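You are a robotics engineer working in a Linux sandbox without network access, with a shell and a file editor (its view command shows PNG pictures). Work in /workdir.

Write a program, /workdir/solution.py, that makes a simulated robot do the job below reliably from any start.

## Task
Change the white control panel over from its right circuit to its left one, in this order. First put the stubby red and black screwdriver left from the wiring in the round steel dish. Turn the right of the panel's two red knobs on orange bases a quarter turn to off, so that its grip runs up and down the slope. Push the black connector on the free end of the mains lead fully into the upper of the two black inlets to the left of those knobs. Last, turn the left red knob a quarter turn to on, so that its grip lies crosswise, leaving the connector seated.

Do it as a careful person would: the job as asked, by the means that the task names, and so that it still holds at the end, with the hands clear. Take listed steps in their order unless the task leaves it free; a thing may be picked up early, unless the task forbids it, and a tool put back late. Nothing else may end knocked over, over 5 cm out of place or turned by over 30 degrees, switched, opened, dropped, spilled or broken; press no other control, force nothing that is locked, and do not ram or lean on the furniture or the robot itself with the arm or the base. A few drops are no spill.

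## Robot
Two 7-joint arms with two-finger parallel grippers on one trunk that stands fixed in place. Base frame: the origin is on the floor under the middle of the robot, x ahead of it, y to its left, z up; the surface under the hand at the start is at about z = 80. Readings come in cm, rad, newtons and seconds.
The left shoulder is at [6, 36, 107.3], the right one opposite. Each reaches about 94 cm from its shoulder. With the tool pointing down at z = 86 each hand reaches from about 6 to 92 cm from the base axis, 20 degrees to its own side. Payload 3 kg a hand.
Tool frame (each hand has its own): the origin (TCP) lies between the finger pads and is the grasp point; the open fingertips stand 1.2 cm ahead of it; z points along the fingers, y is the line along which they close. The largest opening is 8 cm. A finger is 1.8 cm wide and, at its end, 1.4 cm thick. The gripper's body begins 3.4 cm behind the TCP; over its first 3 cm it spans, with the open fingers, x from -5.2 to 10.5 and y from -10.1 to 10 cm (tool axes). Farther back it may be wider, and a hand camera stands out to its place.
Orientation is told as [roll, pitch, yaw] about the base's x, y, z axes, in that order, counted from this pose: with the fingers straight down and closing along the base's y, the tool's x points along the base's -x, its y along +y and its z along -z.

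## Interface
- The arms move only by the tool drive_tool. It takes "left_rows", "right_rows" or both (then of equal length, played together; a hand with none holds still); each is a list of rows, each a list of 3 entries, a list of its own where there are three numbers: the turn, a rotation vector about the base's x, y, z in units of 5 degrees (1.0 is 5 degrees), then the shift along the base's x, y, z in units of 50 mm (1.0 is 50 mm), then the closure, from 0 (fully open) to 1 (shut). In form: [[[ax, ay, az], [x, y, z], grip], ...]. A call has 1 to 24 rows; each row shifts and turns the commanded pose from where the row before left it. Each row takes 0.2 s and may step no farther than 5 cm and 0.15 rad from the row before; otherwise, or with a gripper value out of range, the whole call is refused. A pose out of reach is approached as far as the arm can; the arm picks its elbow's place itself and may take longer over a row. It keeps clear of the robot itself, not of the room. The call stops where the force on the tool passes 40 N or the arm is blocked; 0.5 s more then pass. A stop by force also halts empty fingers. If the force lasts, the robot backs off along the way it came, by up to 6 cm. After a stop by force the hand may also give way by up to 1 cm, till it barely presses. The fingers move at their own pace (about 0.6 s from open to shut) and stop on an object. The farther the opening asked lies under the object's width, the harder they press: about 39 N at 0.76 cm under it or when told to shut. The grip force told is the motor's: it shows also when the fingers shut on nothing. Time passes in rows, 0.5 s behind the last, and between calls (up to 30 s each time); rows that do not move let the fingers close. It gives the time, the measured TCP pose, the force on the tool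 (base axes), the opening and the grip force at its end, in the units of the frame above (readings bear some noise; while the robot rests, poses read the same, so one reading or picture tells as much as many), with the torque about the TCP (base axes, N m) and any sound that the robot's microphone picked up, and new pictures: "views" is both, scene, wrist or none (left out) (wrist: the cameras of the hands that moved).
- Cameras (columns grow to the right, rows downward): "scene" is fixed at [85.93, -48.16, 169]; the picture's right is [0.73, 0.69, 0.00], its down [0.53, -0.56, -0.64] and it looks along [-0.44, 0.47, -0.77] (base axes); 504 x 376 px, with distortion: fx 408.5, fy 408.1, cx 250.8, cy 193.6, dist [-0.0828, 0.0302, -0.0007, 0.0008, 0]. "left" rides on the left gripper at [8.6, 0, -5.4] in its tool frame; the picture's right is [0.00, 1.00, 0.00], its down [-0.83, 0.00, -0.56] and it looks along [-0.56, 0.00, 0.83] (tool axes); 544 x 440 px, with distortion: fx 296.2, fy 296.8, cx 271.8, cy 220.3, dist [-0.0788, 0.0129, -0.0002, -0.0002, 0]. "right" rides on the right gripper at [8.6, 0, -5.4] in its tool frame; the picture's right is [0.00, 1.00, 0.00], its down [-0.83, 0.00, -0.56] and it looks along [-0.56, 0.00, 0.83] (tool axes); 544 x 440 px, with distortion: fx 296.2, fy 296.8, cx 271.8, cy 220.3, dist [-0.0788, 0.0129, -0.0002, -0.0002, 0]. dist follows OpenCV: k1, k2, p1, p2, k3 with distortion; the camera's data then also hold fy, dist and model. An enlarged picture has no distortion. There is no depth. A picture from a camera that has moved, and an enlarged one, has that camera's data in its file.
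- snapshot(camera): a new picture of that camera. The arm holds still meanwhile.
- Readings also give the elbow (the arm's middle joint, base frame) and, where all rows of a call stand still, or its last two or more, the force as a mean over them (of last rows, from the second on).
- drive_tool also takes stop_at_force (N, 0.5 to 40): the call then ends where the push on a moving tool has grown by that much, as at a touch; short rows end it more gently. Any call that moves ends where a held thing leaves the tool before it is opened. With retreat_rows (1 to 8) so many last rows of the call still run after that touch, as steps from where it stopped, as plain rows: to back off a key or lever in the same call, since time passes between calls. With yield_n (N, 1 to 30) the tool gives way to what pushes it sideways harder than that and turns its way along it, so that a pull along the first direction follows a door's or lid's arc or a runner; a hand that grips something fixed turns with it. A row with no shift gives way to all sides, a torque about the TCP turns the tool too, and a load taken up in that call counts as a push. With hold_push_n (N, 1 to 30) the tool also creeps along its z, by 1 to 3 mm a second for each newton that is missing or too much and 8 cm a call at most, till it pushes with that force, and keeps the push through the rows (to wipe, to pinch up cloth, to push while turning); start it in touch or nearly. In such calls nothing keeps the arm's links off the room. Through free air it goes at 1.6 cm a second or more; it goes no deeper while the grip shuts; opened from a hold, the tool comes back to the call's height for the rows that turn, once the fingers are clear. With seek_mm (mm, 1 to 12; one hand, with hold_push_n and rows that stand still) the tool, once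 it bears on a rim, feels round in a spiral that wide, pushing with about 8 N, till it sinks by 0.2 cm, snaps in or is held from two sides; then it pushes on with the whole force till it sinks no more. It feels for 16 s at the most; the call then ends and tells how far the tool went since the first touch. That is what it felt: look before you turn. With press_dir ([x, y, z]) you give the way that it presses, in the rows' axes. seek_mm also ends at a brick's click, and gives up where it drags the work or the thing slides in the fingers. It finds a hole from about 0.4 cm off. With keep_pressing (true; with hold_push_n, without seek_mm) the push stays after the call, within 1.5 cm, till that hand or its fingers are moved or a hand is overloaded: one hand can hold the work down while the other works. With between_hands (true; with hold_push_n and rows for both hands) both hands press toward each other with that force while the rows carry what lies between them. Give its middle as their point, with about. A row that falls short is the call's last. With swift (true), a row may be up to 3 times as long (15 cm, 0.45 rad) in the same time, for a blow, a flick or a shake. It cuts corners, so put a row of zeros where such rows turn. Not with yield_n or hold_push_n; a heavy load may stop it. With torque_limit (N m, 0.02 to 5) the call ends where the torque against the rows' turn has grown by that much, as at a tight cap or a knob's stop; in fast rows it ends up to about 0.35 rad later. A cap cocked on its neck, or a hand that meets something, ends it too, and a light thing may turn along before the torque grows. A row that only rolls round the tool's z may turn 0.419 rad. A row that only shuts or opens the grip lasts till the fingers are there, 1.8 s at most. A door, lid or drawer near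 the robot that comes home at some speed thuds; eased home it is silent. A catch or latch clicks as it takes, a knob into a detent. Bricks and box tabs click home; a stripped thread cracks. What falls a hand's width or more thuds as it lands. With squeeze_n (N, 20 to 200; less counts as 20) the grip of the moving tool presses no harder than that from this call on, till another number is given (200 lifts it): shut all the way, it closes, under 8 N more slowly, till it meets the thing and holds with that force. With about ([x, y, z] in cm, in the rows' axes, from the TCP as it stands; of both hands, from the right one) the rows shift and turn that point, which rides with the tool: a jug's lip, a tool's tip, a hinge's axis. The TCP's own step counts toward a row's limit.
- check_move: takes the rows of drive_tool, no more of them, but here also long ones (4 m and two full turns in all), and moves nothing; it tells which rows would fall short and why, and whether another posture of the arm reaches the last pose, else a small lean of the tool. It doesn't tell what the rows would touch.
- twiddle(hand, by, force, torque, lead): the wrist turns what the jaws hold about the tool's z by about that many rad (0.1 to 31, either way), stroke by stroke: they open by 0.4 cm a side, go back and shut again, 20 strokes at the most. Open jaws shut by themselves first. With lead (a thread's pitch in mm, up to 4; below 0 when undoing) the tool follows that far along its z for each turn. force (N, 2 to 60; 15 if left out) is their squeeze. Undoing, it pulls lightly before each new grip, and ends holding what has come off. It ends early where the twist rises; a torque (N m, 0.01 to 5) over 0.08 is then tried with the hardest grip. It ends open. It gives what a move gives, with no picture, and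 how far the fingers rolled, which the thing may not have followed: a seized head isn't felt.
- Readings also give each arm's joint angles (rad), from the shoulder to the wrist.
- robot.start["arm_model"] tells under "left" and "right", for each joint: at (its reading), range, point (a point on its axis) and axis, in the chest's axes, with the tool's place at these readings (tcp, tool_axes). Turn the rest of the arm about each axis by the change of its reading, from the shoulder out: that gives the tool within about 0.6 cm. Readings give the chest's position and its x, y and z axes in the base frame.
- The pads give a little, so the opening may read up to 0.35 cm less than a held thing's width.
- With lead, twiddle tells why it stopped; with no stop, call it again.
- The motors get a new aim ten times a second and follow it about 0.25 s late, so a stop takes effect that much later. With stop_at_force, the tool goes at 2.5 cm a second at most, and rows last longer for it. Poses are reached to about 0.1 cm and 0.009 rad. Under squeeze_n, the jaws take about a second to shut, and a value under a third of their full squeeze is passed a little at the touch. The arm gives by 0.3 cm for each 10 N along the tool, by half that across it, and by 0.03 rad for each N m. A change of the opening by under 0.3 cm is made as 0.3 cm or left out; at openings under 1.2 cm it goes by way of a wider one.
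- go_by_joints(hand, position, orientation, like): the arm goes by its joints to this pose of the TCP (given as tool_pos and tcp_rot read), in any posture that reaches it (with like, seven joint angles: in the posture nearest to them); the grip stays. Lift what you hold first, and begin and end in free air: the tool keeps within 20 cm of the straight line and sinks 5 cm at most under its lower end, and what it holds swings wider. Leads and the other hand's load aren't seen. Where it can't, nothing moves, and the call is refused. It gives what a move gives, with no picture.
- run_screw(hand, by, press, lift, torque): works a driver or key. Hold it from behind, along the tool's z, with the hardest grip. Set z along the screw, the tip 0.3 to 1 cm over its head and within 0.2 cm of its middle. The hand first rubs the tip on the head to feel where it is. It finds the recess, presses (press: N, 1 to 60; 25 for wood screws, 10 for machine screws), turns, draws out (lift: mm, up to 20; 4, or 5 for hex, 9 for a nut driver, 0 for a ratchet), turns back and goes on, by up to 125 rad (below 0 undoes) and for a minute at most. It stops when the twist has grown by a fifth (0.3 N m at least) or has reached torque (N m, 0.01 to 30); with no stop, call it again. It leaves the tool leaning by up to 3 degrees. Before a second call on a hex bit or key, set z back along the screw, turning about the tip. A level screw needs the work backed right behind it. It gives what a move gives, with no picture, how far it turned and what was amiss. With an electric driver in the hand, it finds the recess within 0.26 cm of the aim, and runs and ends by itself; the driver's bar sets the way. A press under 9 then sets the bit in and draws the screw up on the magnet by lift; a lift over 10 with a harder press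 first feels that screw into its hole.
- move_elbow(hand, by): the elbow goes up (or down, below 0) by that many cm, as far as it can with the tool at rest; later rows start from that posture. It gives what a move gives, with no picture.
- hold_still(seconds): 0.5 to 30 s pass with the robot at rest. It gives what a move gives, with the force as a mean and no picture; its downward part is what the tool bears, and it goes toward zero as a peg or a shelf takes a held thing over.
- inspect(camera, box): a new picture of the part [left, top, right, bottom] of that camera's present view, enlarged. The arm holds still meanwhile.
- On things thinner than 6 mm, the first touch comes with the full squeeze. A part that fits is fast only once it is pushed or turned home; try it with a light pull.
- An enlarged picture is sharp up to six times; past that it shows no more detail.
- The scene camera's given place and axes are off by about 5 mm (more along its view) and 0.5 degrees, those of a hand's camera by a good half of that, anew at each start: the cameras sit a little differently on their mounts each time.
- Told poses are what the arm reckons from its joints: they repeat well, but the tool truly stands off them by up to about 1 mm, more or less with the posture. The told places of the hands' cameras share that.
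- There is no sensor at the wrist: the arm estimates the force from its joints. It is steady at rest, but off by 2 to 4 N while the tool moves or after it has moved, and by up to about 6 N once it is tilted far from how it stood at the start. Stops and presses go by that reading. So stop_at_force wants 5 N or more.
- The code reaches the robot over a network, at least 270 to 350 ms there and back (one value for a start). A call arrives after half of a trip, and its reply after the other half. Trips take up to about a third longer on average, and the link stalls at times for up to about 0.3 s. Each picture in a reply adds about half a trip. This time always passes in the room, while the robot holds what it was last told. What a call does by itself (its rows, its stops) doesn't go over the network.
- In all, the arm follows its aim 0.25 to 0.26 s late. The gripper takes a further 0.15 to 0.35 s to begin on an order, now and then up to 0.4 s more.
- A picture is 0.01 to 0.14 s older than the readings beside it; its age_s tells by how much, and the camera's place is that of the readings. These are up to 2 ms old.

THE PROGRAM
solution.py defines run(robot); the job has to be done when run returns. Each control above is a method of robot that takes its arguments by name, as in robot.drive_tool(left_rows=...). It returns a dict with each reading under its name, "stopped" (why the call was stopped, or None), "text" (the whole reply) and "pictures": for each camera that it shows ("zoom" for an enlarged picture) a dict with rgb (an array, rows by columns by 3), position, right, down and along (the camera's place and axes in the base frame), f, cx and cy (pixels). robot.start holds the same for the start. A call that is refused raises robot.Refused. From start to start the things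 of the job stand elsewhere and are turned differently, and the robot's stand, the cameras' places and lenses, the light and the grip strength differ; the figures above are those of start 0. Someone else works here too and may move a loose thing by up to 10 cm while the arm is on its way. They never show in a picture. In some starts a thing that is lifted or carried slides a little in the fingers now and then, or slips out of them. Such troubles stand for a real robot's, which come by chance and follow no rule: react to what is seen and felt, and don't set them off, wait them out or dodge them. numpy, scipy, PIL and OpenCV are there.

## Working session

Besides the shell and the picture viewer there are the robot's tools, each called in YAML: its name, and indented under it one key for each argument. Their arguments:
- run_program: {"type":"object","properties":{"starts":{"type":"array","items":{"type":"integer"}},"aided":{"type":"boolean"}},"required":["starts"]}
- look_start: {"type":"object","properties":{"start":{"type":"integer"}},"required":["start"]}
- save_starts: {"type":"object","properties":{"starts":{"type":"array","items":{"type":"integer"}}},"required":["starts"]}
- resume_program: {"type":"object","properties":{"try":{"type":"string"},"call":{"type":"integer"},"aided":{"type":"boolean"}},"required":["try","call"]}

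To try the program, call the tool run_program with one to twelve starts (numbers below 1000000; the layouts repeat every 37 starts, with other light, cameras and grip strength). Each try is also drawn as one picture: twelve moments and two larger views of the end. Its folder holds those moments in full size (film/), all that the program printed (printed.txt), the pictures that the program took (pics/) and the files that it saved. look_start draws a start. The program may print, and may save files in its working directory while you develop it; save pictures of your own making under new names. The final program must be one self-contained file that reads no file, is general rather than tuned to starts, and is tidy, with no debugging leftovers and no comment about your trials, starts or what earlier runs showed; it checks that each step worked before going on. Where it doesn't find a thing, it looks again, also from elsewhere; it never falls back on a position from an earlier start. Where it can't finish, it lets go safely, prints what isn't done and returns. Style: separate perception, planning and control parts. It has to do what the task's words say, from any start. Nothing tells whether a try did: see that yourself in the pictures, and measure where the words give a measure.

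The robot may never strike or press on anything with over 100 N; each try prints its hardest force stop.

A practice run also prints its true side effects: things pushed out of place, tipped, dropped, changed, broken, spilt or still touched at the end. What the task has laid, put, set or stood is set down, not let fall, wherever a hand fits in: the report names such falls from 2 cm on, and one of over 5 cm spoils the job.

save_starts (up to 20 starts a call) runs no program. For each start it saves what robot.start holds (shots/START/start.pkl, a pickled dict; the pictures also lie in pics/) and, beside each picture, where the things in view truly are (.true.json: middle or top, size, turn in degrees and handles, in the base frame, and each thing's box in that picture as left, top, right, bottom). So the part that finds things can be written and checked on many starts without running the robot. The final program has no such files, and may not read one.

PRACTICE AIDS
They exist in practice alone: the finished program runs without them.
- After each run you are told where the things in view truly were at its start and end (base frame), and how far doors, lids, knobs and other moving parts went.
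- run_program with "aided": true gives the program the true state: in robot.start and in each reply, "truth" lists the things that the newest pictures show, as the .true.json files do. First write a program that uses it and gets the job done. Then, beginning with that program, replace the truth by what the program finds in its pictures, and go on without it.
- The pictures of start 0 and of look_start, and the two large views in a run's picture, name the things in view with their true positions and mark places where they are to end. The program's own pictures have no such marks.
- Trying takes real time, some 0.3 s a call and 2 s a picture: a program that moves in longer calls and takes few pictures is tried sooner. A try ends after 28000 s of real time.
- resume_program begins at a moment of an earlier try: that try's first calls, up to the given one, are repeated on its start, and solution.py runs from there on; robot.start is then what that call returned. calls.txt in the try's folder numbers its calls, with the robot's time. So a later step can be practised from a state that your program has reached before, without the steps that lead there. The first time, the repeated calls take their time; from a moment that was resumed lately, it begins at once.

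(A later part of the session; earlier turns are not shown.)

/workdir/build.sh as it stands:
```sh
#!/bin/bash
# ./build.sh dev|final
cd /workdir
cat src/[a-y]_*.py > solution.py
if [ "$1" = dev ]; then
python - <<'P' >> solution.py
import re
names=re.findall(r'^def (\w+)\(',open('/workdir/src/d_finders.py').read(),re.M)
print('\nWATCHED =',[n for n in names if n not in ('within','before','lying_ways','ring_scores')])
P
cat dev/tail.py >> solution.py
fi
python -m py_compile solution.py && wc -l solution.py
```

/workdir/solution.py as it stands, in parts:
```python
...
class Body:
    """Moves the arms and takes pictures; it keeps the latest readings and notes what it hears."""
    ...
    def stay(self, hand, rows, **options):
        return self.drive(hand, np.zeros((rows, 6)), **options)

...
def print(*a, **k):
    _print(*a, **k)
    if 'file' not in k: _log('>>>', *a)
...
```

```bash
cd /workdir && cat src/f_paths.py src/g_control.py
```

```text
# ---------------------------------------------------------------------------------------------------------------
# Planning: grips and routes for the parts of the job
# ---------------------------------------------------------------------------------------------------------------

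Grip = namedtuple("Grip", "hand pose width")  # the tool's pose in the connector's frame; the width between the pads
Passing = namedtuple("Passing", "grips routes merit")

HOVER = shift(z=-8)
CARRY = shift(z=6)
DISH_PLAY = 5.7  # how far shut fingers move from the middle of the dish before they meet its wall
NOSE_HOLD = (2.85, 0, 0.45)


def from_above(position, lean=0):
    """A grip from above that closes along y, with the hand leaning toward x and its camera on that side."""
    return make_pose(position) @ turn(Y, lean) @ facing((0, 0, 0), z=-Z, y=-Y)


def looking(target, along, right, distance):
    """The tool pose whose camera looks at the target from that distance."""
    along = unit(along)
    return facing(target - distance * along, z=along, y=np.cross(along, right)) @ inverse(CAMERA)


def picking_path(grip):
    """From high above to a look at the thing, to the grip and up again."""
    return [shift(z=12) @ grip @ HOVER, grip @ HOVER, grip, CARRY @ grip]


def plan_look(planner, postures, hands, target, along, distance):
    poses = [looking(target, along, turn(unit(along), roll)[:3, :3] @ Y, distance) for roll in (0, 45, -45, 90, -90)]
    routes = [route._replace(merit=route.merit - 0.1 * np.radians(gap(route.path[0], poses[0])[1]))
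              for hand in hands for route in planner.routes(hand, [[pose] for pose in poses], postures[hand])]
    return best_route(routes, "look there")


def survey_spots(panel):
    """Places on the table to look at from above; the first two together show most of it."""
    return apply(panel, [(x, y, TABLE - panel[2, 3])
                         for x, y in ((-44, 18), (-44, -22), (-33, 0), (-33, 38), (-52, 0), (-35, -35), (-52, 30))])


def placing_paths(grip, screwdriver, dish):
    """Paths that lay the gripped screwdriver in the middle of the dish, at several headings."""
    way = origin(dish @ shift(z=DISH_FLOOR + SCREWDRIVER_HEIGHT - TABLE)) - origin(screwdriver)
    places = shift(*way) @ screwdriver @ turn(Z, np.arange(-120, 121, 30))
    return [[shift(z=-DISH_FLOOR) @ CARRY @ pose, pose, shift(z=12) @ pose] for pose in places @ inverse(screwdriver) @ grip]


def plan_stowing(planner, postures, screwdriver, dish):
    """The route that takes the screwdriver by its handle to the dish; the hand leans only where it has to."""
    routes = []
    for hand, flip, lean in itertools.product(HANDS, (0, 180), (0, -15)):
        grip = screwdriver @ HANDLE @ turn(Z, flip) @ from_above((0, 0, 0.25), lean)
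        paths = [picking_path(grip) + placing for placing in placing_paths(grip, screwdriver, dish)]
        routes += [route._replace(merit=route.merit - 0.02 * abs(lean) - 0.001 * gap(grip, route.path[-1])[1])
                   for route in planner.routes(hand, paths, postures[hand])]
    return best_route(routes, "take the screwdriver to the dish")


def is_crowded(screwdriver, dish):
    """Whether the dish stands where a finger would come down beside the screwdriver's handle."""
    fingers = apply(screwdriver @ HANDLE, grid((-1.1, 0, 1.1), (-5, -2.5, 2.5, 5), (0,)))
    return within(dish, DISH_RADIUS + 0.3)(fingers).any()


def plan_shoving(planner, postures, screwdriver, dish):
    """The route on which shut fingers in the dish shove the screwdriver off with its wall and take it back again."""
    middle = facing(origin(dish) + DISH_DEPTH * Z, z=Z, y=np.cross(Z, origin(screwdriver @ HANDLE) - origin(dish)))
    stations = middle @ make_pose([(0, 0, 14), (0, 0, 0), (DISH_PLAY + 5, 0, 0), (-DISH_PLAY, 0, 0), (0, 0, 0)])
    paths = [stations @ turn(Z, heading) @ DOWN for heading in (0, 90, 180, 270)]
    return best_route([route for hand in HANDS for route in planner.routes(hand, paths, postures[hand])],
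                      "shove the screwdriver off the dish")


def knob_grip(knob, angle, back=0):
    """The grip on a knob at that angle, drawn back along the fingers.

    The hand leans away from the inlets and the lead, and its camera stays above and to the right.
    """
    return knob @ turn(X, angle) @ shift(-2.9) @ turn(Z, 7) @ facing((-0.7 - back, 0, 0), z=X, y=-Y)


def plan_turning(planner, postures, knob, start, end):
    path = [knob_grip(knob, angle, back) for angle, back in ((start, 16), (start, 7), (start, 0), (end, 0), (end, 13))]
    return best_route([planner.routes(hand, [path], postures[hand])[0] for hand in HANDS], "turn the knob")


def level_frame(connector):
    """The frame with the connector's origin and heading and with z straight up."""
    return facing(origin(connector), z=Z, y=np.cross(Z, connector[:3, 0]))


def lies_flat(connector):
    return abs(connector[2, 2]) > 0.7


def level_grip(hand, connector, pose, width):
    """A grip whose pose is given in the lying connector's level frame."""
    return Grip(hand, inverse(connector) @ level_frame(connector) @ pose, width)


def front_grip(hand, connector):
    """The grip from above that leaves the connector's rear free for the other hand."""
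    if lies_flat(connector):
        return level_grip(hand, connector, from_above((1.2, 0, 0.5), 25), BODY_WIDTH)
    return level_grip(hand, connector, from_above(NOSE_HOLD, 15), NOSE_HEIGHT)


def rear_grip(hand, connector):
    """The grip from above that leaves the connector's nose free for the other hand."""
    pose = from_above((-0.5, 0, 0.5), -30)
    return level_grip(hand, connector, pose, BODY_WIDTH if lies_flat(connector) else BODY_HEIGHT)


def side_grip(hand, connector):
    """The grip on the nose of the lifted connector, from the hand's own side."""
    pose = turn(X, -90 * SIDE[hand]) @ from_above(NOSE_HOLD, 15)
    return level_grip(hand, connector, pose, NOSE_HEIGHT if lies_flat(connector) else NOSE_WIDTH)


def plugging_grip(hand):
    """The grip from behind that keeps the hand clear of the panel's controls and of the lead."""
    pose = shift(-0.8) @ turn(Z, -25 * SIDE[hand]) @ facing((0, 0, 0), z=X, y=-SIDE[hand] * Z)
    return Grip(hand, pose, BODY_HEIGHT)


def resting_pose(tool, connector):
    """Where the hand, with its fingers turned straight down, sets the held connector on the table below."""
    overhang = apply(inverse(tool) @ connector, CONNECTOR_CORNERS)[:, 2].max()
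    upright = Rotation.align_vectors([-Z], [tool[:3, 2]])[0].as_matrix() @ tool[:3, :3]
    return make_pose((*origin(tool)[:2], TABLE + max(overhang, 1.8)), upright)


def plan_study(planner, postures, level):
    """A route to a close view of the lying connector's nose."""
    paths = [picking_path(level @ turn(Z, aside) @ from_above((1.2, 0, 0.5), 25))[:2] for aside in (0, 25, -25)]
    routes = [route._replace(merit=route.merit - cost) for hand in HANDS
              for route, cost in zip(planner.routes(hand, paths, postures[hand]), (0, 0.3, 0.3))]
    return best_route(routes, "look at the connector")


def taking_path(connector, grip):
    """From a look at the held connector from aside, against the table, to the grip on it."""
    tool = connector @ grip.pose
    along = turn(Z, -22 * SIDE[grip.hand])[:3, :3] @ unit(tool[:3, 2] * (1, 1, 0)) - 0.75 * Z
    return [looking(origin(connector), along, tool[:3, 1], 26), tool @ shift(z=-10), tool]


def handover_places(panel, dish, plugging_hand, simple):
    """Poses in free air for the connector's level frame, with its rear toward that hand, and the cost of each."""
    pitches, rolls = ((20,), (0,)) if simple else ((0, 20, 45), (0, 30, -30, 60, -60, 90, -90))
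    x, y, heading, pitch, roll = grid((-26, -33), (-10, 0, 10), (15, 35, 55, 75), pitches, rolls).T
    places = (shift(panel[0, 3] + x, panel[1, 3] / 2 + y, TABLE + 19) @ turn(Z, -SIDE[plugging_hand] * heading)
              @ turn(Y, pitch) @ turn(X, roll))
    from_dish = np.linalg.norm(origin(places)[:, :2] - origin(dish)[:2], axis=1)
    return places, 0.002 * np.abs(heading - 55) + 0.002 * np.abs(pitch - 20) + 0.02 * np.maximum(25 - from_dish, 0)


def passings(planner, postures, connector, dish, grips):
    """The ways to pick the connector up, to pass it through these grips at one place and to plug it in."""
    first, last, seat = grips[0], grips[-1], planner.panel @ SEAT
    places, costs = handover_places(planner.panel, dish, last.hand, len(grips) == 2 and connector[2, 2] > 0.7)
    places = places @ inverse(level_frame(connector)) @ connector
    ways = [(place, Passing(grips, [], -cost)) for place, cost in zip(places, costs)]
    for grip in grips:
        if grip is first:
            paths = [picking_path(connector @ grip.pose) + [place @ grip.pose] for place, _ in ways]
        else:
            plugging = [seat @ shift(-12) @ grip.pose, seat @ grip.pose] if grip is last else []
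            paths = [taking_path(place, grip) + plugging for place, _ in ways]
        routes = planner.routes(grip.hand, paths, postures[grip.hand]) if paths else []
        ways = [(place, Passing(grips, way.routes + [route], way.merit + min(route.merit, 0.4) + 0.2 * route.merit))
                for (place, way), route in zip(ways, routes)
                if route.merit > -np.inf and (grip is first or planner.apart(way.routes[-1], route) > 0)]
    return [way for _, way in ways]


def plan_passing(planner, postures, connector, dish):
    """From the table to the inlet with one hand-over, or with two where the same arm has to do both ends."""
    direct = [(front_grip(hand, connector), plugging_grip(OTHER[hand])) for hand in HANDS]
    relayed = [(rear_grip(hand, connector), side_grip(OTHER[hand], connector), plugging_grip(hand)) for hand in HANDS]
    for choices in (direct, relayed):
        ways = [way for grips in choices for way in passings(planner, postures, connector, dish, grips)]
        if ways:
            return max(ways, key=lambda way: way.merit)
    raise Setback("no arm can take the connector to the inlet")


def plan_pushing(planner, postures, connector):
    """A route to the grip on the connector that stands in the inlet."""
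    routes = [planner.routes(hand, [[connector @ plugging_grip(hand).pose @ shift(z=-back) for back in (14, 0)]],
                             postures[hand])[0] for hand in HANDS]
    return best_route(routes, "reach the inlet")


# ---------------------------------------------------------------------------------------------------------------
# Control
# ---------------------------------------------------------------------------------------------------------------

Load = namedtuple("Load", "width resting")

ROWS_PER_CALL = 24
ROW_TURN = 0.12
BRISK, GENTLE, CREEP = 2.5, 1.0, 0.3  # cm in a row
PRESS_STEP = 0.2
SIDEWAYS_GIVE = 0.02  # cm for each newton


class Refusal(Setback):
    """The robot did not accept a call."""


class Body:
    """Moves the arms and takes pictures; it keeps the latest readings and notes what it hears."""

    def __init__(self, robot):
        self.robot, self.readings = robot, dict(robot.start)
        self.closure = dict.fromkeys(HANDS, 0.0)
        self.mounts = dict.fromkeys(HANDS, CAMERA)
        self.sounds = ""

    def call(self, control, **arguments):
        try:
            reply = getattr(self.robot, control)(**arguments)
        except self.robot.Refused as refusal:
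            raise Refusal(f"{control} was refused: {refusal}") from refusal
        self.readings.update(reply)
        self.sounds += str(reply.get("heard", ""))
        return reply

    def pose(self, hand):
        turned = Rotation.from_euler("xyz", self.readings[f"{hand}_tcp_rot"]).as_matrix()
        return make_pose(self.readings[f"{hand}_tool_pos"], turned) @ DOWN

    def width(self, hand):
        return self.readings[f"{hand}_width"]

    @property
    def postures(self):
        return {hand: np.array(self.readings[f"{hand}_joint angles"]) for hand in HANDS}

    def drive(self, hand, steps, **options):
        """Plays steps of a shift and a rotation vector (rad); tells why the arm stopped early, if it did."""
        rows = [[(np.degrees(step[3:]) / 5).tolist(), (step[:3] / 5).tolist(), self.closure[hand]] for step in steps]
        for first in range(0, len(rows), ROWS_PER_CALL):
            reply = self.call("drive_tool", **{f"{hand}_rows": rows[first:first + ROWS_PER_CALL]}, **options)
            if reply["stopped"] and "left the tool" in reply["stopped"]:
                raise Setback(f"what the {hand} hand held slipped out")
            if reply["stopped"]:
                return reply["stopped"]
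        return None

    def stay(self, hand, rows, **options):
        return self.drive(hand, np.zeros((rows, 6)), **options)

    def follow(self, hand, path, pace, **options):
        steps = []
        for start, end in itertools.pairwise([self.pose(hand), *path]):
            way, turning = origin(end) - origin(start), rotation_between(start, end)
            count = int(max(np.linalg.norm(way) / pace, np.linalg.norm(turning) / ROW_TURN)) + 1
            steps += [np.append(way, turning) / count] * count
        return self.drive(hand, steps, **options)

    def move(self, hand, *path, pace=BRISK, **options):
        """Follows a path on which nothing should be met."""
        stopped = self.follow(hand, path, pace, **options)
        distance, angle = gap(self.pose(hand), path[-1])
        if stopped or distance > 1 or angle > 4:
            raise Setback(f"the {hand} hand did not arrive ({stopped or 'out of reach'})")

    def feel(self, hand, goal, force):
        """Creeps toward the goal until it meets that force; tells how far short of the goal it ended."""
        self.follow(hand, [goal], CREEP, stop_at_force=force)
        return gap(self.pose(hand), goal)[0]

    def press(self, hand, direction, limit):
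        """Presses ever harder, giving way sideways, until something snaps in or the limit is reached; then eases."""
        aim = origin(self.pose(hand))
        for _ in range(20):
            force = np.array(self.readings[f"{hand}_ft_force"])
            if "snap" in self.sounds or -force @ direction > limit:
                break
            step = PRESS_STEP * direction + SIDEWAYS_GIVE * (force - (force @ direction) * direction)
            if self.drive(hand, np.pad([step], ((0, 2), (0, 3)))):
                return
            aim = aim + step
        self.drive(hand, np.pad([origin(self.pose(hand)) - aim], ((0, 0), (0, 3))))

    def swing(self, hand, pose, posture):
        orientation = Rotation.from_matrix((pose @ DOWN)[:3, :3]).as_euler("xyz")
        stopped = self.call("go_by_joints", hand=hand, position=origin(pose).tolist(),
                            orientation=orientation.tolist(), like=posture.tolist())["stopped"]
        if stopped:
            raise Setback(f"the {hand} arm was stopped ({stopped})")

    def set_opening(self, hand, opening):
        """Sets the fingers; an opening of zero grips. Tells the width that they end at."""
        self.closure[hand] = 1 - opening / FULL_OPENING
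        self.stay(hand, 2)
        return self.width(hand)

    def picture(self, camera):
        return self.call("snapshot", camera=camera)["pictures"][camera]

    def view_of(self, camera, picture):
        """The view of a picture taken at the latest readings, with the robot's hands as its obstacles."""
        given = make_pose(picture["position"], np.column_stack([picture["right"], picture["down"], picture["along"]]))
        obstacles = [apply(self.pose(hand), solid) for hand in HANDS
                     for solid in finger_solids(self.width(hand)) + (HAND_SOLIDS if hand != camera else [])]
        if camera not in HANDS:
            return View(picture, given, obstacles)
        tool = make_pose(origin(self.pose(camera)), (given @ inverse(CAMERA))[:3, :3])
        return View(picture, tool @ self.mounts[camera], obstacles)

    def view(self, camera):
        return self.view_of(camera, self.picture(camera))

    def close_view(self, hand, points, border):
        """An enlarged view of the hand's camera that holds these points with a border (cm) around them."""
        whole = View(self.robot.start["pictures"][hand], self.pose(hand) @ self.mounts[hand])
        pixels, size = whole.project(points), np.array(whole.shape[::-1])
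        half = np.ptp(pixels, axis=0) / 2 + border * whole.pixels_per_cm(points.mean(axis=0))
        half = size * np.clip((half / size).max(), 0.1, 0.5)
        middle = np.clip((pixels.min(axis=0) + pixels.max(axis=0)) / 2, half, size - half)
        box = [int(value) for value in (*(middle - half), *(middle + half))]
        return self.view_of(hand, self.call("inspect", camera=hand, box=box)["pictures"]["zoom"])


class Pilot:
    """Takes the hands between the places of work, and keeps track of what they hold."""

    def __init__(self, body, planner):
        self.body, self.planner = body, planner
        self.loads = {}
        self.route = None

    def clearance(self, hand, goal):
        return self.planner.swing_clearance(hand, self.body.postures, goal)

    def is_parked(self, hand):
        return np.abs(self.body.postures[hand] - self.planner.rest[hand]).max() < 0.3

    def swing(self, hand, pose, posture):
        """Goes by the joints; a way that the robot refuses as a whole is taken in three parts."""
        try:
            self.body.swing(hand, pose, posture)
        except Refusal:
            stations = np.linspace(self.body.postures[hand], posture, 4)[1:]
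            for tool, station in zip([*self.planner.arms[hand].chain(stations)[0][:-1], pose], stations):
                self.body.swing(hand, tool, station)

    def park(self, hand):
        if self.is_parked(hand):
            return
        for _ in range(3):
            if self.clearance(hand, self.planner.rest[hand]) > 5:
                break
            self.body.follow(hand, [shift(-2, SIDE[hand] * 3, 7) @ self.body.pose(hand)], BRISK)
        self.swing(hand, self.planner.rest_pose[hand], self.planner.rest[hand])

    def enter(self, route, opening):
        """Takes the route's empty hand to the start of its path, with the other one out of the way if need be."""
        self.route, hand, goal = route, route.hand, route.postures[0]
        for obstructing in (OTHER[hand], hand):
            if obstructing not in self.loads and self.clearance(hand, goal) < 5:
                self.park(obstructing)
        if self.clearance(hand, goal) < 1:
            raise Setback(f"the {hand} arm has no free way")
        self.swing(hand, route.path[0], goal)
        if abs(self.body.width(hand) - opening) > 0.1:
            self.body.set_opening(hand, opening)

    def begin(self, route, opening):
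        """Enters a route that needs the whole room between the robot and the panel."""
        self.park(OTHER[route.hand])
        self.enter(route, opening)

    def grasp(self, hand, grip, width, resting=None):
        """Moves in along the fingers and grips; resting is where the hand can set a loose thing down again."""
        self.body.move(hand, grip @ shift(z=-4))
        if self.body.feel(hand, grip, 9) > 0.4:
            raise Setback(f"the {hand} fingers met something on their way in")
        found = self.body.set_opening(hand, 0)
        if abs(found - width) > 0.35:
            raise Setback(f"the {hand} fingers closed on {found:.1f} cm instead of {width:.1f} cm")
        if resting is not None:
            self.loads[hand] = Load(found, resting)

    def holds(self, hand):
        """Whether the hand still has its load; the fingers get time to shut in case it is gone."""
        if hand in self.loads:
            with suppress(Setback):
                self.body.stay(hand, 3)
            if self.body.width(hand) < 0.45 * self.loads[hand].width:
                del self.loads[hand]
        return hand in self.loads

    def let_go(self, hand, back):
        """Opens the fingers a little and draws them back along themselves."""
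        self.loads.pop(hand, None)
        self.body.set_opening(hand, min(self.body.width(hand) + 1.5, FULL_OPENING))
        if self.body.follow(hand, [self.body.pose(hand) @ shift(z=-back)], 1.5):
            raise Setback(f"the {hand} hand was stopped as it drew back")

    def lower(self, hand, pose):
        """Lowers what the hand holds until it rests; tells how far above the pose that happened."""
        self.body.move(hand, shift(z=3.5) @ pose, pace=GENTLE)
        self.body.feel(hand, shift(z=-0.5) @ pose, 8)
        return self.body.pose(hand)[2, 3] - pose[2, 3]

    def set_down(self, hand, pose):
        here, above = self.body.pose(hand), CARRY @ pose
        self.body.move(hand, shift(z=max(above[2, 3] + 1.5 - here[2, 3], 0)) @ here, above)
        self.lower(hand, pose)
        self.let_go(hand, 8)

    def free_hand(self, hand):
        if self.holds(hand):
            self.set_down(hand, self.loads[hand].resting)
        elif not self.is_parked(hand):
            self.let_go(hand, 6)
        self.park(hand)

    def free_hands(self):
        """Sets down what is still held and parks both hands, an empty one first."""
        for hand in sorted(HANDS, key=self.holds):
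            for _ in range(3):
                try:
                    self.free_hand(hand)
                    break
                except Setback as setback:
                    print(f"Setback while freeing the {hand} hand: {setback}")
```

```bash
cd /workdir && cat src/h_job.py
```

```text
# ---------------------------------------------------------------------------------------------------------------
# The job
# ---------------------------------------------------------------------------------------------------------------

ATTEMPTS = 12
PEEKS = shift(0, [0, 3, -3], -5)
KNOB_TOLERANCE = 6.0
SEAT_TOLERANCE, SNAPPED_TOLERANCE = 0.1, 0.4


def required(found, name):
    if found is None:
        raise Setback(f"the {name} was not seen")
    return found


class Job:
    """The steps of the job. Each one looks first, checks its result and raises a Setback where that is amiss."""

    def __init__(self, robot):
        self.body, self.planner = Body(robot), Planner(robot.start)
        self.pilot = Pilot(self.body, self.planner)
        self.places = {}
        self.seated = False
        self.pad_pictures = {hand: [robot.start["pictures"][hand]] for hand in HANDS}

    @property
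    def panel(self):
        return self.planner.panel

    def look(self, target, along, distance, hands=HANDS):
        """Takes a free hand to a view of the target; returns that hand."""
        hands = [hand for hand in hands if hand not in self.pilot.loads]
        route = plan_look(self.planner, self.body.postures, hands, target, along, distance)
        self.pilot.enter(route, FULL_OPENING)
        return route.hand

    def peer(self, hand, find):
        """What find makes of the hand's view; while that is None, the hand tries from farther back and aside."""
        start, found = self.body.pose(hand), find()
        for peek in PEEKS:
            if found is None:
                self.body.move(hand, start @ peek, pace=GENTLE)
                found = find()
        return found

    def find_panel(self):
        for camera, picture in self.body.robot.start["pictures"].items():
            if self.panel is None:
                self.planner.panel = find_panel(self.body.view_of(camera, picture))
        for y in (0, 25, -25):
            if self.panel is None:
                self.planner.panel = find_panel(self.body.view(self.look(np.array([75, y, 95]), (0.6, 0, -0.8), 50)))
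        required(self.panel, "panel")

    def survey(self, hand):
        """Notes the loose things that the hand's camera shows, once it is known how that camera is mounted."""
        picture = self.body.picture(hand)
        if self.body.mounts[hand] is CAMERA:
            self.pad_pictures[hand].append(picture)
            mount = find_mount(self.pad_pictures[hand])
            self.body.mounts[hand] = CAMERA if mount is None else mount
        view = self.body.view_of(hand, picture)
        for name, finder in FINDERS.items():
            if self.places.get(name) is None:
                self.places[name] = finder(view, before(self.panel))
        return view

    def prepare(self):
        self.find_panel()
        for hand, spot in zip(HANDS, survey_spots(self.panel)):
            self.survey(self.look(spot, -Z, 44, [hand]))

    def locate(self, name):
        """Where a loose thing was last seen; one that has been lost from sight is looked for."""
        for spot in survey_spots(self.panel):
            if self.places.get(name) is not None:
                break
            self.survey(self.look(spot, -Z, 44))
        return required(self.places.get(name), name)

    def confirm(self, name, expected, hand):
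        """A thing's place as the hand's camera shows it now; the place is forgotten, as the hand goes for it."""
        self.places[name] = None
        found = required(self.peer(hand, lambda: FINDERS[name](self.body.view(hand), within(expected, 18))), name)
        distance, angle = gap(found, level_frame(expected))
        if distance > 2.5 or angle > 20:
            self.places[name] = found
            raise Setback(f"the {name} has moved")
        return found

    def approach(self, name, place, route, opening):
        """Takes a hand to a close look at a lying thing; returns the route's grip, corrected to what is seen."""
        self.pilot.begin(route, opening)
        self.body.move(route.hand, route.path[1])
        correction = level_frame(self.confirm(name, place, route.hand)) @ inverse(level_frame(place))
        correction[2, 3] = 0
        return correction @ route.path[2]

    def see_panel(self, hand, part, border):
        """Corrects the panel's pose from the whole picture and then from an enlarged view around a part of it.

        The part is given by points in the panel's frame. Returns that view, or None where the panel is not seen.
        """
        rough = find_panel(self.body.view(hand), [self.panel])
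        if rough is None:
            return None
        view = self.body.close_view(hand, apply(rough, part), border)
        fine = refine_panel(view, rough)
        self.planner.panel = rough if fine is None else fine
        return None if fine is None else view

    def measure_panel(self, hand, part, border):
        return required(self.peer(hand, lambda: self.see_panel(hand, part, border)), "panel")

    def dish_is_filled(self):
        hand = self.look(origin(self.locate("dish")), -Z, 38)
        del self.places["dish"]
        return screwdriver_is_in(self.survey(hand), required(self.places["dish"], "dish"))

    def make_room(self, screwdriver, dish):
        """Opens a gap for a finger between the screwdriver and the dish, which ends where it stood."""
        route = plan_shoving(self.planner, self.body.postures, screwdriver, dish)
        self.pilot.begin(route, 0)
        self.body.move(route.hand, shift(z=3) @ route.path[1])
        if self.body.feel(route.hand, route.path[1], 8) > 0.4:
            raise Setback("the fingers did not get into the dish")
        self.places["screwdriver"] = None
        self.body.move(route.hand, *route.path[2:], pace=0.6)
        self.body.move(route.hand, route.path[0])

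    def stow_screwdriver(self):
        seen = self.places.get("screwdriver")
        if (seen is None or gap(seen, self.locate("dish"))[0] < DISH_RADIUS) and self.dish_is_filled():
            return
        screwdriver, dish = self.locate("screwdriver"), self.locate("dish")
        if is_crowded(screwdriver, dish):
            self.make_room(screwdriver, dish)
            raise Setback("the screwdriver lay against the dish")
        route = plan_stowing(self.planner, self.body.postures, screwdriver, dish)
        hand, grip = route.hand, self.approach("screwdriver", screwdriver, route, 5)
        self.pilot.grasp(hand, grip, HANDLE_WIDTH, grip)
        self.body.move(hand, CARRY @ grip, pace=GENTLE)
        self.lay_in_dish(hand, route.path[5])
        if not self.dish_is_filled():
            raise Setback("the screwdriver is not in the dish")

    def lay_in_dish(self, hand, pose):
        """Carries the screwdriver to its pose in the dish, following the dish if that has been moved."""
        for _ in range(4):
            self.body.move(hand, shift(z=-DISH_FLOOR) @ CARRY @ pose)
            expected, dish = self.places["dish"], None
            for rise in (0, 12, 12):
                if dish is None:
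                    self.body.move(hand, shift(z=rise) @ self.body.pose(hand))
                    dish = find_dish(self.body.view(hand), within(expected, 25))
            self.places["dish"] = dish
            offset = origin(required(dish, "dish"))[:2] - origin(expected)[:2]
            pose = shift(*offset) @ pose
            if np.linalg.norm(offset) > 2:
                continue
            if self.pilot.lower(hand, pose) < 1.2:
                return self.pilot.let_go(hand, 14)
        raise Setback("the screwdriver did not come to rest in the dish")

    def turn_knob(self, name, start, end):
        route = plan_turning(self.planner, self.body.postures, self.panel @ KNOBS[name], start, end)
        hand = route.hand
        self.pilot.begin(route, 1.8)
        angle = self.read_knob(hand, name)
        if abs(angle - end) < KNOB_TOLERANCE:
            return
        self.body.move(hand, knob_grip(self.panel @ KNOBS[name], angle, 7))
        self.measure_panel(hand, [origin(KNOBS[name])], 7)
        knob = self.panel @ KNOBS[name]
        self.body.move(hand, knob_grip(knob, angle, 2.4), pace=GENTLE)
        if self.body.feel(hand, knob_grip(knob, angle), 8) > 0.35:
            raise Setback(f"the fingers did not get onto the {name} knob")
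        if not 0.8 < self.body.set_opening(hand, 0) < 1.8:
            raise Setback(f"the fingers did not close on the {name} knob's grip")
        spin = np.sign(end - angle) * (abs(end - angle) + 2)
        self.body.follow(hand, [knob @ turn(X, spin) @ inverse(knob) @ self.body.pose(hand)], CREEP, torque_limit=1.2)
        self.body.set_opening(hand, 1.9)
        self.body.move(hand, self.body.pose(hand) @ shift(z=-3), pace=GENTLE)
        self.body.move(hand, self.body.pose(hand) @ shift(z=-13))
        if abs(self.read_knob(hand, name) - end) > KNOB_TOLERANCE:
            raise Setback(f"the {name} knob is not turned all the way")

    def read_knob(self, hand, name):
        view = self.measure_panel(hand, [origin(KNOBS[name])], 8)
        return required(knob_angle(view, self.panel @ KNOBS[name]), f"{name} knob's grip")

    def switch_off(self):
        self.turn_knob("right", KNOB_ON, KNOB_OFF)

    def study_connector(self):
        """The lying connector's whole pose, from a close view of its nose."""
        place = self.locate("connector")
        route = plan_study(self.planner, self.body.postures, level_frame(place))
        self.pilot.begin(route, 4.6)
        self.body.move(route.hand, route.path[1])
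        level = level_frame(self.confirm("connector", place, route.hand))
        corners = apply(level, CONNECTOR_CORNERS)
        found = self.peer(route.hand, lambda: find_lying_connector(self.body.close_view(route.hand, corners, 1.5), level))
        self.body.move(route.hand, route.path[0])
        return required(found, "connector's nose")

    def pick_connector(self, route, grip, connector):
        tool = self.approach("connector", connector, route, grip.width + 1.9)
        self.pilot.grasp(grip.hand, tool, grip.width, tool)
        self.body.move(grip.hand, CARRY @ tool, pace=GENTLE)
        self.body.move(grip.hand, route.path[-1])

    def hand_over(self, giving, taking, route):
        """Passes the connector from one grip to the next, whose hand comes by that route."""
        self.pilot.enter(route, taking.width + 2.8)
        connector = self.see_held(taking.hand, giving.hand, inverse(giving.pose))
        tool = connector @ taking.pose
        self.body.move(taking.hand, tool @ shift(z=-10))
        self.pilot.grasp(taking.hand, tool, taking.width, resting_pose(tool, connector))
        self.pilot.let_go(giving.hand, 9)
        self.pilot.park(giving.hand)

    def take_connector(self):
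        """Picks the connector up and passes it on until a hand has it in the plugging grip; returns that grip."""
        dish, connector = self.locate("dish"), self.study_connector()
        grips, routes, _ = plan_passing(self.planner, self.body.postures, connector, dish)
        self.pick_connector(routes[0], grips[0], connector)
        for (giving, taking), route in zip(itertools.pairwise(grips), routes[1:]):
            self.hand_over(giving, taking, route)
        return grips[-1]

    def see_held(self, camera, hand, held):
        """The pose of the connector that the hand holds, as the given hand's camera shows it."""
        def find():
            tool = self.body.pose(hand)
            view = self.body.close_view(camera, apply(tool @ held, CONNECTOR_CORNERS), 1.2)
            return find_held_connector(view, tool @ held, tool)
        return required(self.peer(camera, find), "connector in the fingers")

    def depth(self, hand, held):
        """How far the held connector is from its seat."""
        return -(inverse(self.panel @ SEAT) @ self.body.pose(hand) @ held)[0, 3]

    def insert(self, grip):
        hand, held = grip.hand, inverse(grip.pose)
        self.body.sounds = ""
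        for _ in range(4):
            blank = self.panel @ SEAT @ shift(-4.5, 5 - 2 * SIDE[hand])
            self.body.move(hand, blank @ shift(-6) @ inverse(held), blank @ inverse(held))
            connector = self.see_held(hand, hand, held)
            held = inverse(self.body.pose(hand)) @ connector
            self.body.move(hand, self.panel @ SEAT @ shift(-4.5) @ inverse(held), pace=GENTLE)
            self.measure_panel(hand, apply(FACE, [(0, 0, 0), (0, 0, -4)]), 4)
            seat, inward = self.panel @ SEAT, (self.panel @ FACE)[:3, 0].tolist()
            self.body.move(hand, seat @ shift(-PLUG_TRAVEL - 0.7) @ inverse(held), pace=GENTLE)
            self.body.move(hand, seat @ shift(-PLUG_TRAVEL - 0.5) @ inverse(held), pace=GENTLE)
            self.body.feel(hand, seat @ inverse(held), 12)
            if self.depth(hand, held) > 0.9:
                self.body.stay(hand, 3, hold_push_n=18, seek_mm=5, press_dir=inward)
            if self.depth(hand, held) < 0.9:
                return self.press_home(hand)
            self.body.move(hand, shift(*-3 * np.array(inward)) @ self.body.pose(hand), pace=GENTLE)
        raise Setback("the connector did not go into the inlet")

    def press_home(self, hand):
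        """Presses the connector in until it snaps into its seat, and lets it go."""
        self.body.press(hand, (self.panel @ FACE)[:3, 0], 38)
        self.pilot.let_go(hand, 12)

    def reseat(self, standoff):
        """Takes hold of the connector where it stands part way in the inlet, and presses it home."""
        route = plan_pushing(self.planner, self.body.postures, self.panel @ SEAT @ shift(-standoff))
        self.pilot.begin(route, 3.6)
        self.measure_panel(route.hand, [origin(SEAT)], 7)
        connector = self.panel @ SEAT @ shift(-standoff)
        self.pilot.grasp(route.hand, connector @ plugging_grip(route.hand).pose, BODY_HEIGHT)
        self.body.sounds = ""
        self.press_home(route.hand)

    def standoff(self):
        """How far the connector stands out of its seat, seen from aside; None where it is not in the inlet."""
        seat = self.panel @ SEAT
        hand = self.look(origin(seat), seat[:3, :3] @ (0.72, 0.66, -0.2), 26)
        connector = self.peer(
            hand, lambda: find_plugged_connector(self.measure_panel(hand, [origin(SEAT)], 6), self.panel))
        standoff = None if connector is None else -(inverse(self.panel @ SEAT) @ connector)[0, 3]
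        tolerance = SNAPPED_TOLERANCE if "snap" in self.body.sounds else SEAT_TOLERANCE
        self.seated = standoff is not None and standoff < tolerance
        return standoff

    def check_seating(self):
        self.standoff()
        if not self.seated:
            raise Setback("the connector is not fully seated")

    def plug_in(self):
        standoff = self.standoff() if self.places.get("connector") is None else None
        if self.seated:
            return
        if standoff is None:
            self.insert(self.take_connector())
        else:
            self.reseat(standoff)
        self.check_seating()

    def switch_on(self):
        """Turns the left knob on; a connector that came loose is plugged in again with that knob off."""
        if not self.seated:
            self.turn_knob("left", KNOB_ON, KNOB_OFF)
            self.plug_in()
        self.turn_knob("left", KNOB_OFF, KNOB_ON)
        self.check_seating()

    def persist(self, step):
        """Tries a step until it comes off; tells whether it did."""
        for _ in range(ATTEMPTS):
            self.pilot.route = None
            try:
                step()
                return True
            except Setback as setback:
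                print(f"Setback: {setback}")
                self.planner.failed += filter(None, [self.pilot.route])
                self.pilot.free_hands()
        return False


def run(robot):
    job = Job(robot)
    steps = [("find the panel", job.prepare),
             ("put the screwdriver in the dish", job.stow_screwdriver),
             ("turn the right knob off", job.switch_off),
             ("plug the connector into the upper inlet", job.plug_in),
             ("turn the left knob on", job.switch_on)]
    while steps and job.persist(steps[0][1]):
        steps.pop(0)
    job.pilot.free_hands()
    print("Not done: " + "; ".join(name for name, _ in steps) if steps else "The job is done.")
```

```bash
cd /workdir && for s in 56 61 62; do echo == $s; tail -26 runs/027_start$s/log.txt | cut -c1-330 | grep -v "find_\|refine"; done; echo; grep -l "passed its limit" runs/02*/log.txt
```

```text
== 56
[113 235.0]     knob_angle -0.646698 [] 
[114 238.9] turn_knob drive r  [ 68.   -10.27 106.64] F [-0.2  3.1 -0.4] T0.54 w 1.78    
[117 243.3] turn_knob drive r  [ 71.17  -9.76 103.45] F [-1.2  2.8 -0.1] T0.61 w 1.78    
[118 245.9] turn_knob drive r stop_at_force=8 [ 72.86  -9.43 101.81] F [-0.8  3.7  1.1] T0.53 w 1.78    
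[119 247.2] turn_knob drive r  [ 72.85  -9.51 101.79] F [-0.2  2.7 -0.8] T0.74 w 1.39 STOP stopped in row 1 (right hand): the force on the tool passed its limit  ['stops so far: 1, the hardest at 40 N']  
[120 250.8] turn_knob drive r torque_limit=1.2 [ 72.67  -9.39 101.68] F [-2.4  2.8  0.4] T0.86 w 1.35  ['heard: click', 'stops so far: 1, the hardest at 40 N'] ('HEARD', 'click') 
[121 253.0] turn_knob drive r  [ 72.71  -9.41 101.62] F [0.1 3.5 0.3] T0.68 w 1.95  ['stops so far: 1, the hardest at 40 N']  
[122 254.6] turn_knob drive r  [ 70.32  -9.37 103.53] F [ 0.7  3.6 -1.2] T0.63 w 1.95  ['stops so far: 1, the hardest at 40 N']  
[123 256.6] turn_knob drive r  [ 60.25  -9.29 111.63] F [ 0.2  4.4 -1.8] T0.85 w 1.95  ['stops so far: 1, the hardest at 40 N']  
[125 256.6]     knob_angle 90.11893 [] 
[126 261.9] look go_by r  [ 33.98 -56.97 124.04] F [ 0.7  0.3 -1. ] T0.11 w 1.95  ['stops so far: 1, the hardest at 40 N']  
[127 265.2] look go_by r  [ 73.08 -10.94 114.46] F [-0.6  0.2 -0.4] T0.33 w 1.95  ['stops so far: 1, the hardest at 40 N']  
[128 267.2] look drive r  [ 73.08 -10.97 114.48] F [-0.6  0.3 -0.3] T0.34 w 7.95  ['stops so far: 1, the hardest at 40 N']  
[131 270.8]  drive r  [ 73.08 -10.97 114.48] F [-0.6  0.3 -0.4] T0.34 w 7.95  ['stops so far: 1, the hardest at 40 N']  
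[132 272.4]  drive r  [ 74.32 -14.22 119.25] F [-0.7  0.5 -1.9] T0.27 w 7.95  ['stops so far: 1, the hardest at 40 N']  
[133 275.7]  go_by r  [ 33.98 -57.05 124.  ] F [-0.4  2.  -0.6] T0.31 w 7.95  ['stops so far: 1, the hardest at 40 N']  
[133 275.7] >>> The job is done.
== 61
[ 95 206.3]     knob_angle -0.5900688 [] 
[ 96 210.7] turn_knob drive r  [ 67.98 -15.42 106.74] F [ 1.4 -0.2  1.9] T0.34 w 1.8    
[ 99 215.2] turn_knob drive r  [ 71.13 -14.67 103.47] F [ 2.5 -1.3 -0.2] T0.39 w 1.8    
[100 217.7] turn_knob drive r stop_at_force=8 [ 72.72 -14.6  101.79] F [ 1.2  0.2 -1. ] T0.20 w 1.8    
[101 218.9] turn_knob drive r  [ 72.74 -14.54 101.8 ] F [ 1.6  0.4 -1. ] T0.38 w 1.35 STOP stopped in row 1 (right hand): the force on the tool passed its limit  ['stops so far: 1, the hardest at 40 N']  
[102 222.7] turn_knob drive r torque_limit=1.2 [ 72.61 -14.36 101.76] F [4.4 0.8 4.2] T0.77 w 1.32  ['heard: click', 'stops so far: 1, the hardest at 40 N'] ('HEARD', 'click') 
[103 225.7] turn_knob drive r  [ 72.63 -14.37 101.78] F [ 2.3 -0.4 -0.2] T0.29 w 1.92  ['stops so far: 1, the hardest at 40 N']  
[104 227.1] turn_knob drive r  [ 70.25 -14.41 103.51] F [ 3.2 -1.1 -1.8] T0.25 w 1.92  ['stops so far: 1, the hardest at 40 N']  
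[105 229.2] turn_knob drive r  [ 60.05 -14.33 111.61] F [ 2.8  0.3 -0.2] T0.39 w 1.92  ['stops so far: 1, the hardest at 40 N']  
[107 229.2]     knob_angle 89.431274 [] 
[108 234.8] look go_by r  [ 33.93 -57.02 124.02] F [ 1.2 -0.3  0. ] T0.22 w 1.92  ['stops so far: 1, the hardest at 40 N']  
[109 237.9] look go_by r  [ 73.14 -16.02 114.51] F [ 1.4 -0.5 -1. ] T0.29 w 1.92  ['stops so far: 1, the hardest at 40 N']  
[110 240.0] look drive r  [ 73.14 -16.05 114.51] F [ 1.3 -0.2 -1. ] T0.33 w 8.01  ['stops so far: 1, the hardest at 40 N']  
[113 244.2]  drive r  [ 73.14 -16.05 114.5 ] F [ 1.4 -0.2 -0.9] T0.33 w 8.01  ['stops so far: 1, the hardest at 40 N']  
[114 245.9]  drive r  [ 74.33 -19.33 119.28] F [ 1.7  1.  -0.9] T0.39 w 8.01  ['stops so far: 1, the hardest at 40 N']  
[115 249.2]  go_by r  [ 33.92 -57.05 123.97] F [ 1.6 -0.4  0.6] T0.35 w 8.01  ['stops so far: 1, the hardest at 40 N']  
[115 249.2] >>> The job is done.
== 62
[ 92 195.7] turn_knob drive r  [ 67.02  -6.27 112.89] F [ 1.9 -0.8  1.9] T0.45 w 1.81    
[ 94 195.7]     knob_angle -1.3191185 [] 
[ 95 199.8] turn_knob drive r  [ 72.92  -5.24 106.76] F [ 2.2 -0.6  1.3] T0.29 w 1.81    
[ 98 204.2] turn_knob drive r  [ 76.2   -4.69 103.47] F [ 0.8 -0.5  0.9] T0.11 w 1.81    
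[ 99 206.7] turn_knob drive r stop_at_force=8 [ 77.74  -4.32 101.92] F [ 0.3 -1.4  2.2] T0.31 w 1.81    
[100 207.9] turn_knob drive r  [ 77.83  -4.47 101.9 ] F [ 0.1 -1.   0.7] T0.49 w 1.35 STOP stopped in row 1 (right hand): the force on the tool passed its limit  ['stops so far: 1, the hardest at 40 N']  
[101 211.5] turn_knob drive r torque_limit=1.2 [ 77.6   -4.45 101.8 ] F [-2.9 -5.   1.8] T0.89 w 1.29  ['heard: click', 'stops so far: 1, the hardest at 40 N'] ('HEARD', 'click') 
[102 213.4] turn_knob drive r  [ 77.59  -4.45 101.79] F [ 2.9 -0.5  1.7] T0.26 w 1.89  ['stops so far: 1, the hardest at 40 N']  
[103 214.9] turn_knob drive r  [ 75.32  -4.33 103.61] F [ 1.9 -0.2  1.2] T0.31 w 1.89  ['stops so far: 1, the hardest at 40 N']  
[104 217.6] turn_knob drive r  [ 65.24  -4.2  111.73] F [ 1.  -1.   1.3] T0.31 w 1.89  ['stops so far: 1, the hardest at 40 N']  
[106 217.6]     knob_angle 90.58035 [] 
[107 222.4] look go_by r  [ 73.26  -2.85 114.93] F [ 1.5 -0.3  0.1] T0.21 w 1.89  ['stops so far: 1, the hardest at 40 N']  
[108 224.2] look drive r  [ 73.25  -2.84 114.94] F [ 1.5 -0.3  0.1] T0.20 w 8.0  ['stops so far: 1, the hardest at 40 N']  
[111 227.7]  drive r  [ 73.25  -2.84 114.94] F [ 1.6 -0.3  0.2] T0.21 w 8.0  ['stops so far: 1, the hardest at 40 N']  
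[112 229.5]  drive r  [ 70.47  -3.62 120.08] F [ 2.  -1.7  0.3] T0.37 w 8.0  ['stops so far: 1, the hardest at 40 N']  
[113 232.2]  go_by r  [ 33.97 -56.98 124.01] F [ 2.   0.  -0.3] T0.30 w 8.0  ['stops so far: 1, the hardest at 40 N']  
[113 232.2] >>> The job is done.

runs/023_start39/log.txt
runs/023_start47/log.txt
runs/025_start54/log.txt
runs/027_start56/log.txt
runs/027_start61/log.txt
runs/027_start62/log.txt
```

```bash
cd /workdir && ls runs/027_start56 && sed -n 112,124p runs/027_start56/calls.txt | cut -c1-260; sed -n 96,104p runs/027_start61/calls.txt | cut -c1-200;  sed -n 96,103p runs/027_start62/calls.txt | cut -c1-200; cat dev/tail.py
```

```text
calls.txt
film
film.png
log.txt
pics
printed.txt
solution.py
v000_find_panel.pkl
v002_find_connector.pkl
v002_find_dish.pkl
v002_find_screwdriver.pkl
v004_find_dish.pkl
v009_find_screwdriver.pkl
v019_find_dish.pkl
v019_find_screwdriver.pkl
v019_screwdriver_is_in.pkl
v022_find_screwdriver.pkl
v027_find_screwdriver.pkl
v034_find_dish.pkl
v041_find_dish.pkl
v041_find_screwdriver.pkl
v041_screwdriver_is_in.pkl
v044_find_panel.pkl
v045_knob_angle.pkl
v045_refine_panel.pkl
v047_find_panel.pkl
v048_refine_panel.pkl
v056_find_panel.pkl
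v057_knob_angle.pkl
v057_refine_panel.pkl
v061_find_connector.pkl
v062_find_lying_connector.pkl
v066_find_connector.pkl
v074_find_held_connector.pkl
v084_find_held_connector.pkl
v086_find_panel.pkl
v087_refine_panel.pkl
v106_find_panel.pkl
v107_find_plugged_connector.pkl
v107_refine_panel.pkl
v112_find_panel.pkl
v113_knob_angle.pkl
v113_refine_panel.pkl
v115_find_panel.pkl
v116_refine_panel.pkl
v124_find_panel.pkl
v125_knob_angle.pkl
v125_refine_panel.pkl
v129_find_panel.pkl
v130_find_plugged_connector.pkl
v130_refine_panel.pkl
112 235.3 s snapshot
113 236.9 s inspect
114 238.9 s drive_tool
115 239.2 s snapshot
116 240.9 s inspect
117 243.3 s drive_tool
118 245.9 s drive_tool
119 247.2 s drive_tool
120 250.8 s drive_tool
121 253.0 s drive_tool
122 254.6 s drive_tool
123 256.6 s drive_tool
124 256.9 s snapshot
96 210.7 s drive_tool
97 211.1 s snapshot
98 212.8 s inspect
99 215.2 s drive_tool
100 217.7 s drive_tool
101 218.9 s drive_tool
102 222.7 s drive_tool
103 225.7 s drive_tool
104 227.1 s drive_tool
96 200.1 s snapshot
97 201.9 s inspect
98 204.2 s drive_tool
99 206.7 s drive_tool
100 207.9 s drive_tool
101 211.5 s drive_tool
102 213.4 s drive_tool
103 214.9 s drive_tool

# ======== development wrapper (not part of the final program) ========
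import pickle, sys, time, traceback
np.set_printoptions(suppress=True, linewidth=200, precision=2)
_LOG = open('log.txt', 'w'); _N = [0]; _TRUTH = {}; _CLOCK = [0]
def _log(*a):
    print(f'[{_N[0]:3} {_CLOCK[0]:5.1f}]', *a, file=_LOG, flush=True)
_print = print
def print(*a, **k):
    _print(*a, **k)
    if 'file' not in k: _log('>>>', *a)
def _head(P): return np.degrees(np.arctan2(P[1, 0], P[0, 0]))
def _short(v):
    if isinstance(v, np.ndarray) and v.shape == (4, 4):
        return f'{origin(v)} h{_head(v):.1f} p{-np.degrees(np.arcsin(v[2,0])):.1f} top{v[:3,2]}'
    return f'{v:.2f}' if isinstance(v, float) else str(v)[:80]
_call = Body.call
def _logged_call(self, control, **arguments):
    _N[0] += 1
    who = sys._getframe(1)
    while who and not isinstance(who.f_locals.get('self'), Job): who = who.f_back
    try:
        reply = _call(self, control, **arguments)
    except Setback:
        _N[0] -= 1; raise
    _CLOCK[0] = reply.get('clock', _CLOCK[0])
    t = reply.get('truth'); t = t.get('things') if isinstance(t, dict) else t
    if t and reply.get('pictures'):
        for x in t: _TRUTH[x['name']] = (_N[0], {k: v for k, v in x.items() if k in ('centre', 'yaw', 'tilt', 'now')})
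    if control in ('drive_tool', 'go_by_joints'):
        h = arguments.get('hand') or ('left' if 'left_rows' in arguments else 'right')
        opts = ' '.join(f'{k}={v}' for k, v in arguments.items() if k in ('stop_at_force', 'hold_push_n', 'seek_mm', 'torque_limit'))
        extra = [l for l in reply['text'].split('\n') if not l.startswith(('left', 'right', 'chest', 'clock', 'stopped'))]
        _log(who.f_code.co_name if who else '', control[:5], h[0], opts, np.array(reply[h + '_tool_pos']), 'F', np.array(reply[h + '_ft_force']),
             'T%.2f' % np.linalg.norm(reply[h + '_ft_torque']), 'w', reply[h + '_width'], 'STOP ' + reply['stopped'][:70] if reply['stopped'] else '', str(extra)[:200] if extra else '', ('HEARD', reply['heard']) if 'heard' in reply else '', 'grip %.0f' % reply[h + '_grasp_force'] if 'hold_push_n' in arguments else '')
    return reply
Body.call = _logged_call
_SUP = []
_best_fit = best_fit
def best_fit(fits, *a):
    _SUP.append([(round(float(f.support), 2), f.edges) for f in sorted(fits, key=lambda f: -f.support)[:2]]); return _best_fit(fits, *a)
_KEYS = {'screwdriver': 'stubby screwdriver', 'dish': 'steel parts dish', 'connector': 'mains lead connector', 'panel': 'upper power inlet'}
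def _watch(name):
    inner = globals()[name]
    def outer(*a):
        _SUP.clear(); out = inner(*a); truth = ''
        for k, v in _KEYS.items():
            if k in name and _TRUTH.get(v, (-1,))[0] == _N[0]:
                truth = str(_TRUTH[v][1])
                if isinstance(out, np.ndarray): truth += f" err {origin(out @ FACE @ shift(1.05) if k == 'panel' else out) - _TRUTH[v][1]['centre']}"
        if 'plugged' in name and out is not None: truth += f' standoff {-(inverse(a[1] @ SEAT) @ out)[0, 3]:.2f}'
        _log('   ', name, _short(out), _SUP, truth)
        if isinstance(a[0], View):
            v = a[0]; pic = dict(rgb=v.rgb.astype(np.uint8), f=v.focal[0], fy=v.focal[1], cx=v.centre[0], cy=v.centre[1], dist=v.distortion)
            pickle.dump(dict(picture=pic, camera=v.camera, obstacles=v.obstacles, args=[x for x in a[1:] if not callable(x)], out=out, truth=dict(_TRUTH)), open(f'v{_N[0]:03}_{name}.pkl', 'wb'))
        return out
    globals()[name] = outer
for _name in WATCHED: _watch(_name)
FINDERS = {"screwdriver": find_screwdriver, "dish": find_dish, "connector": find_connector}
_run = run
def run(robot):
    t0 = time.time()
    try: _run(robot)
    except Exception: _log(traceback.format_exc()); raise
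    _print('calls', _N[0], 'clock', _CLOCK[0], 'real %.0f' % (time.time() - t0))
```

```bash
cd /workdir && ./build.sh final && cat >> solution.py <<'E'

def run(robot):
    body = Body(robot)
    def show(tag):
        r = body.readings
        print(tag, r['right_tool_pos'], np.round(np.degrees(r['right_tcp_rot']), 1), r['right_ft_force'], r['right_ft_torque'], r['right_width'], r['right_grasp_force'], r.get('stopped'), r.get('heard'), r['clock'])
    show('before')
    body.closure['right'] = 1.0
    body.stay('right', 6, yield_n=5, squeeze_n=20); show('soft')
    body.stay('right', 3, squeeze_n=200); show('full')
    print(body.readings['text'][-400:])
E
```

```text
1483 solution.py
```

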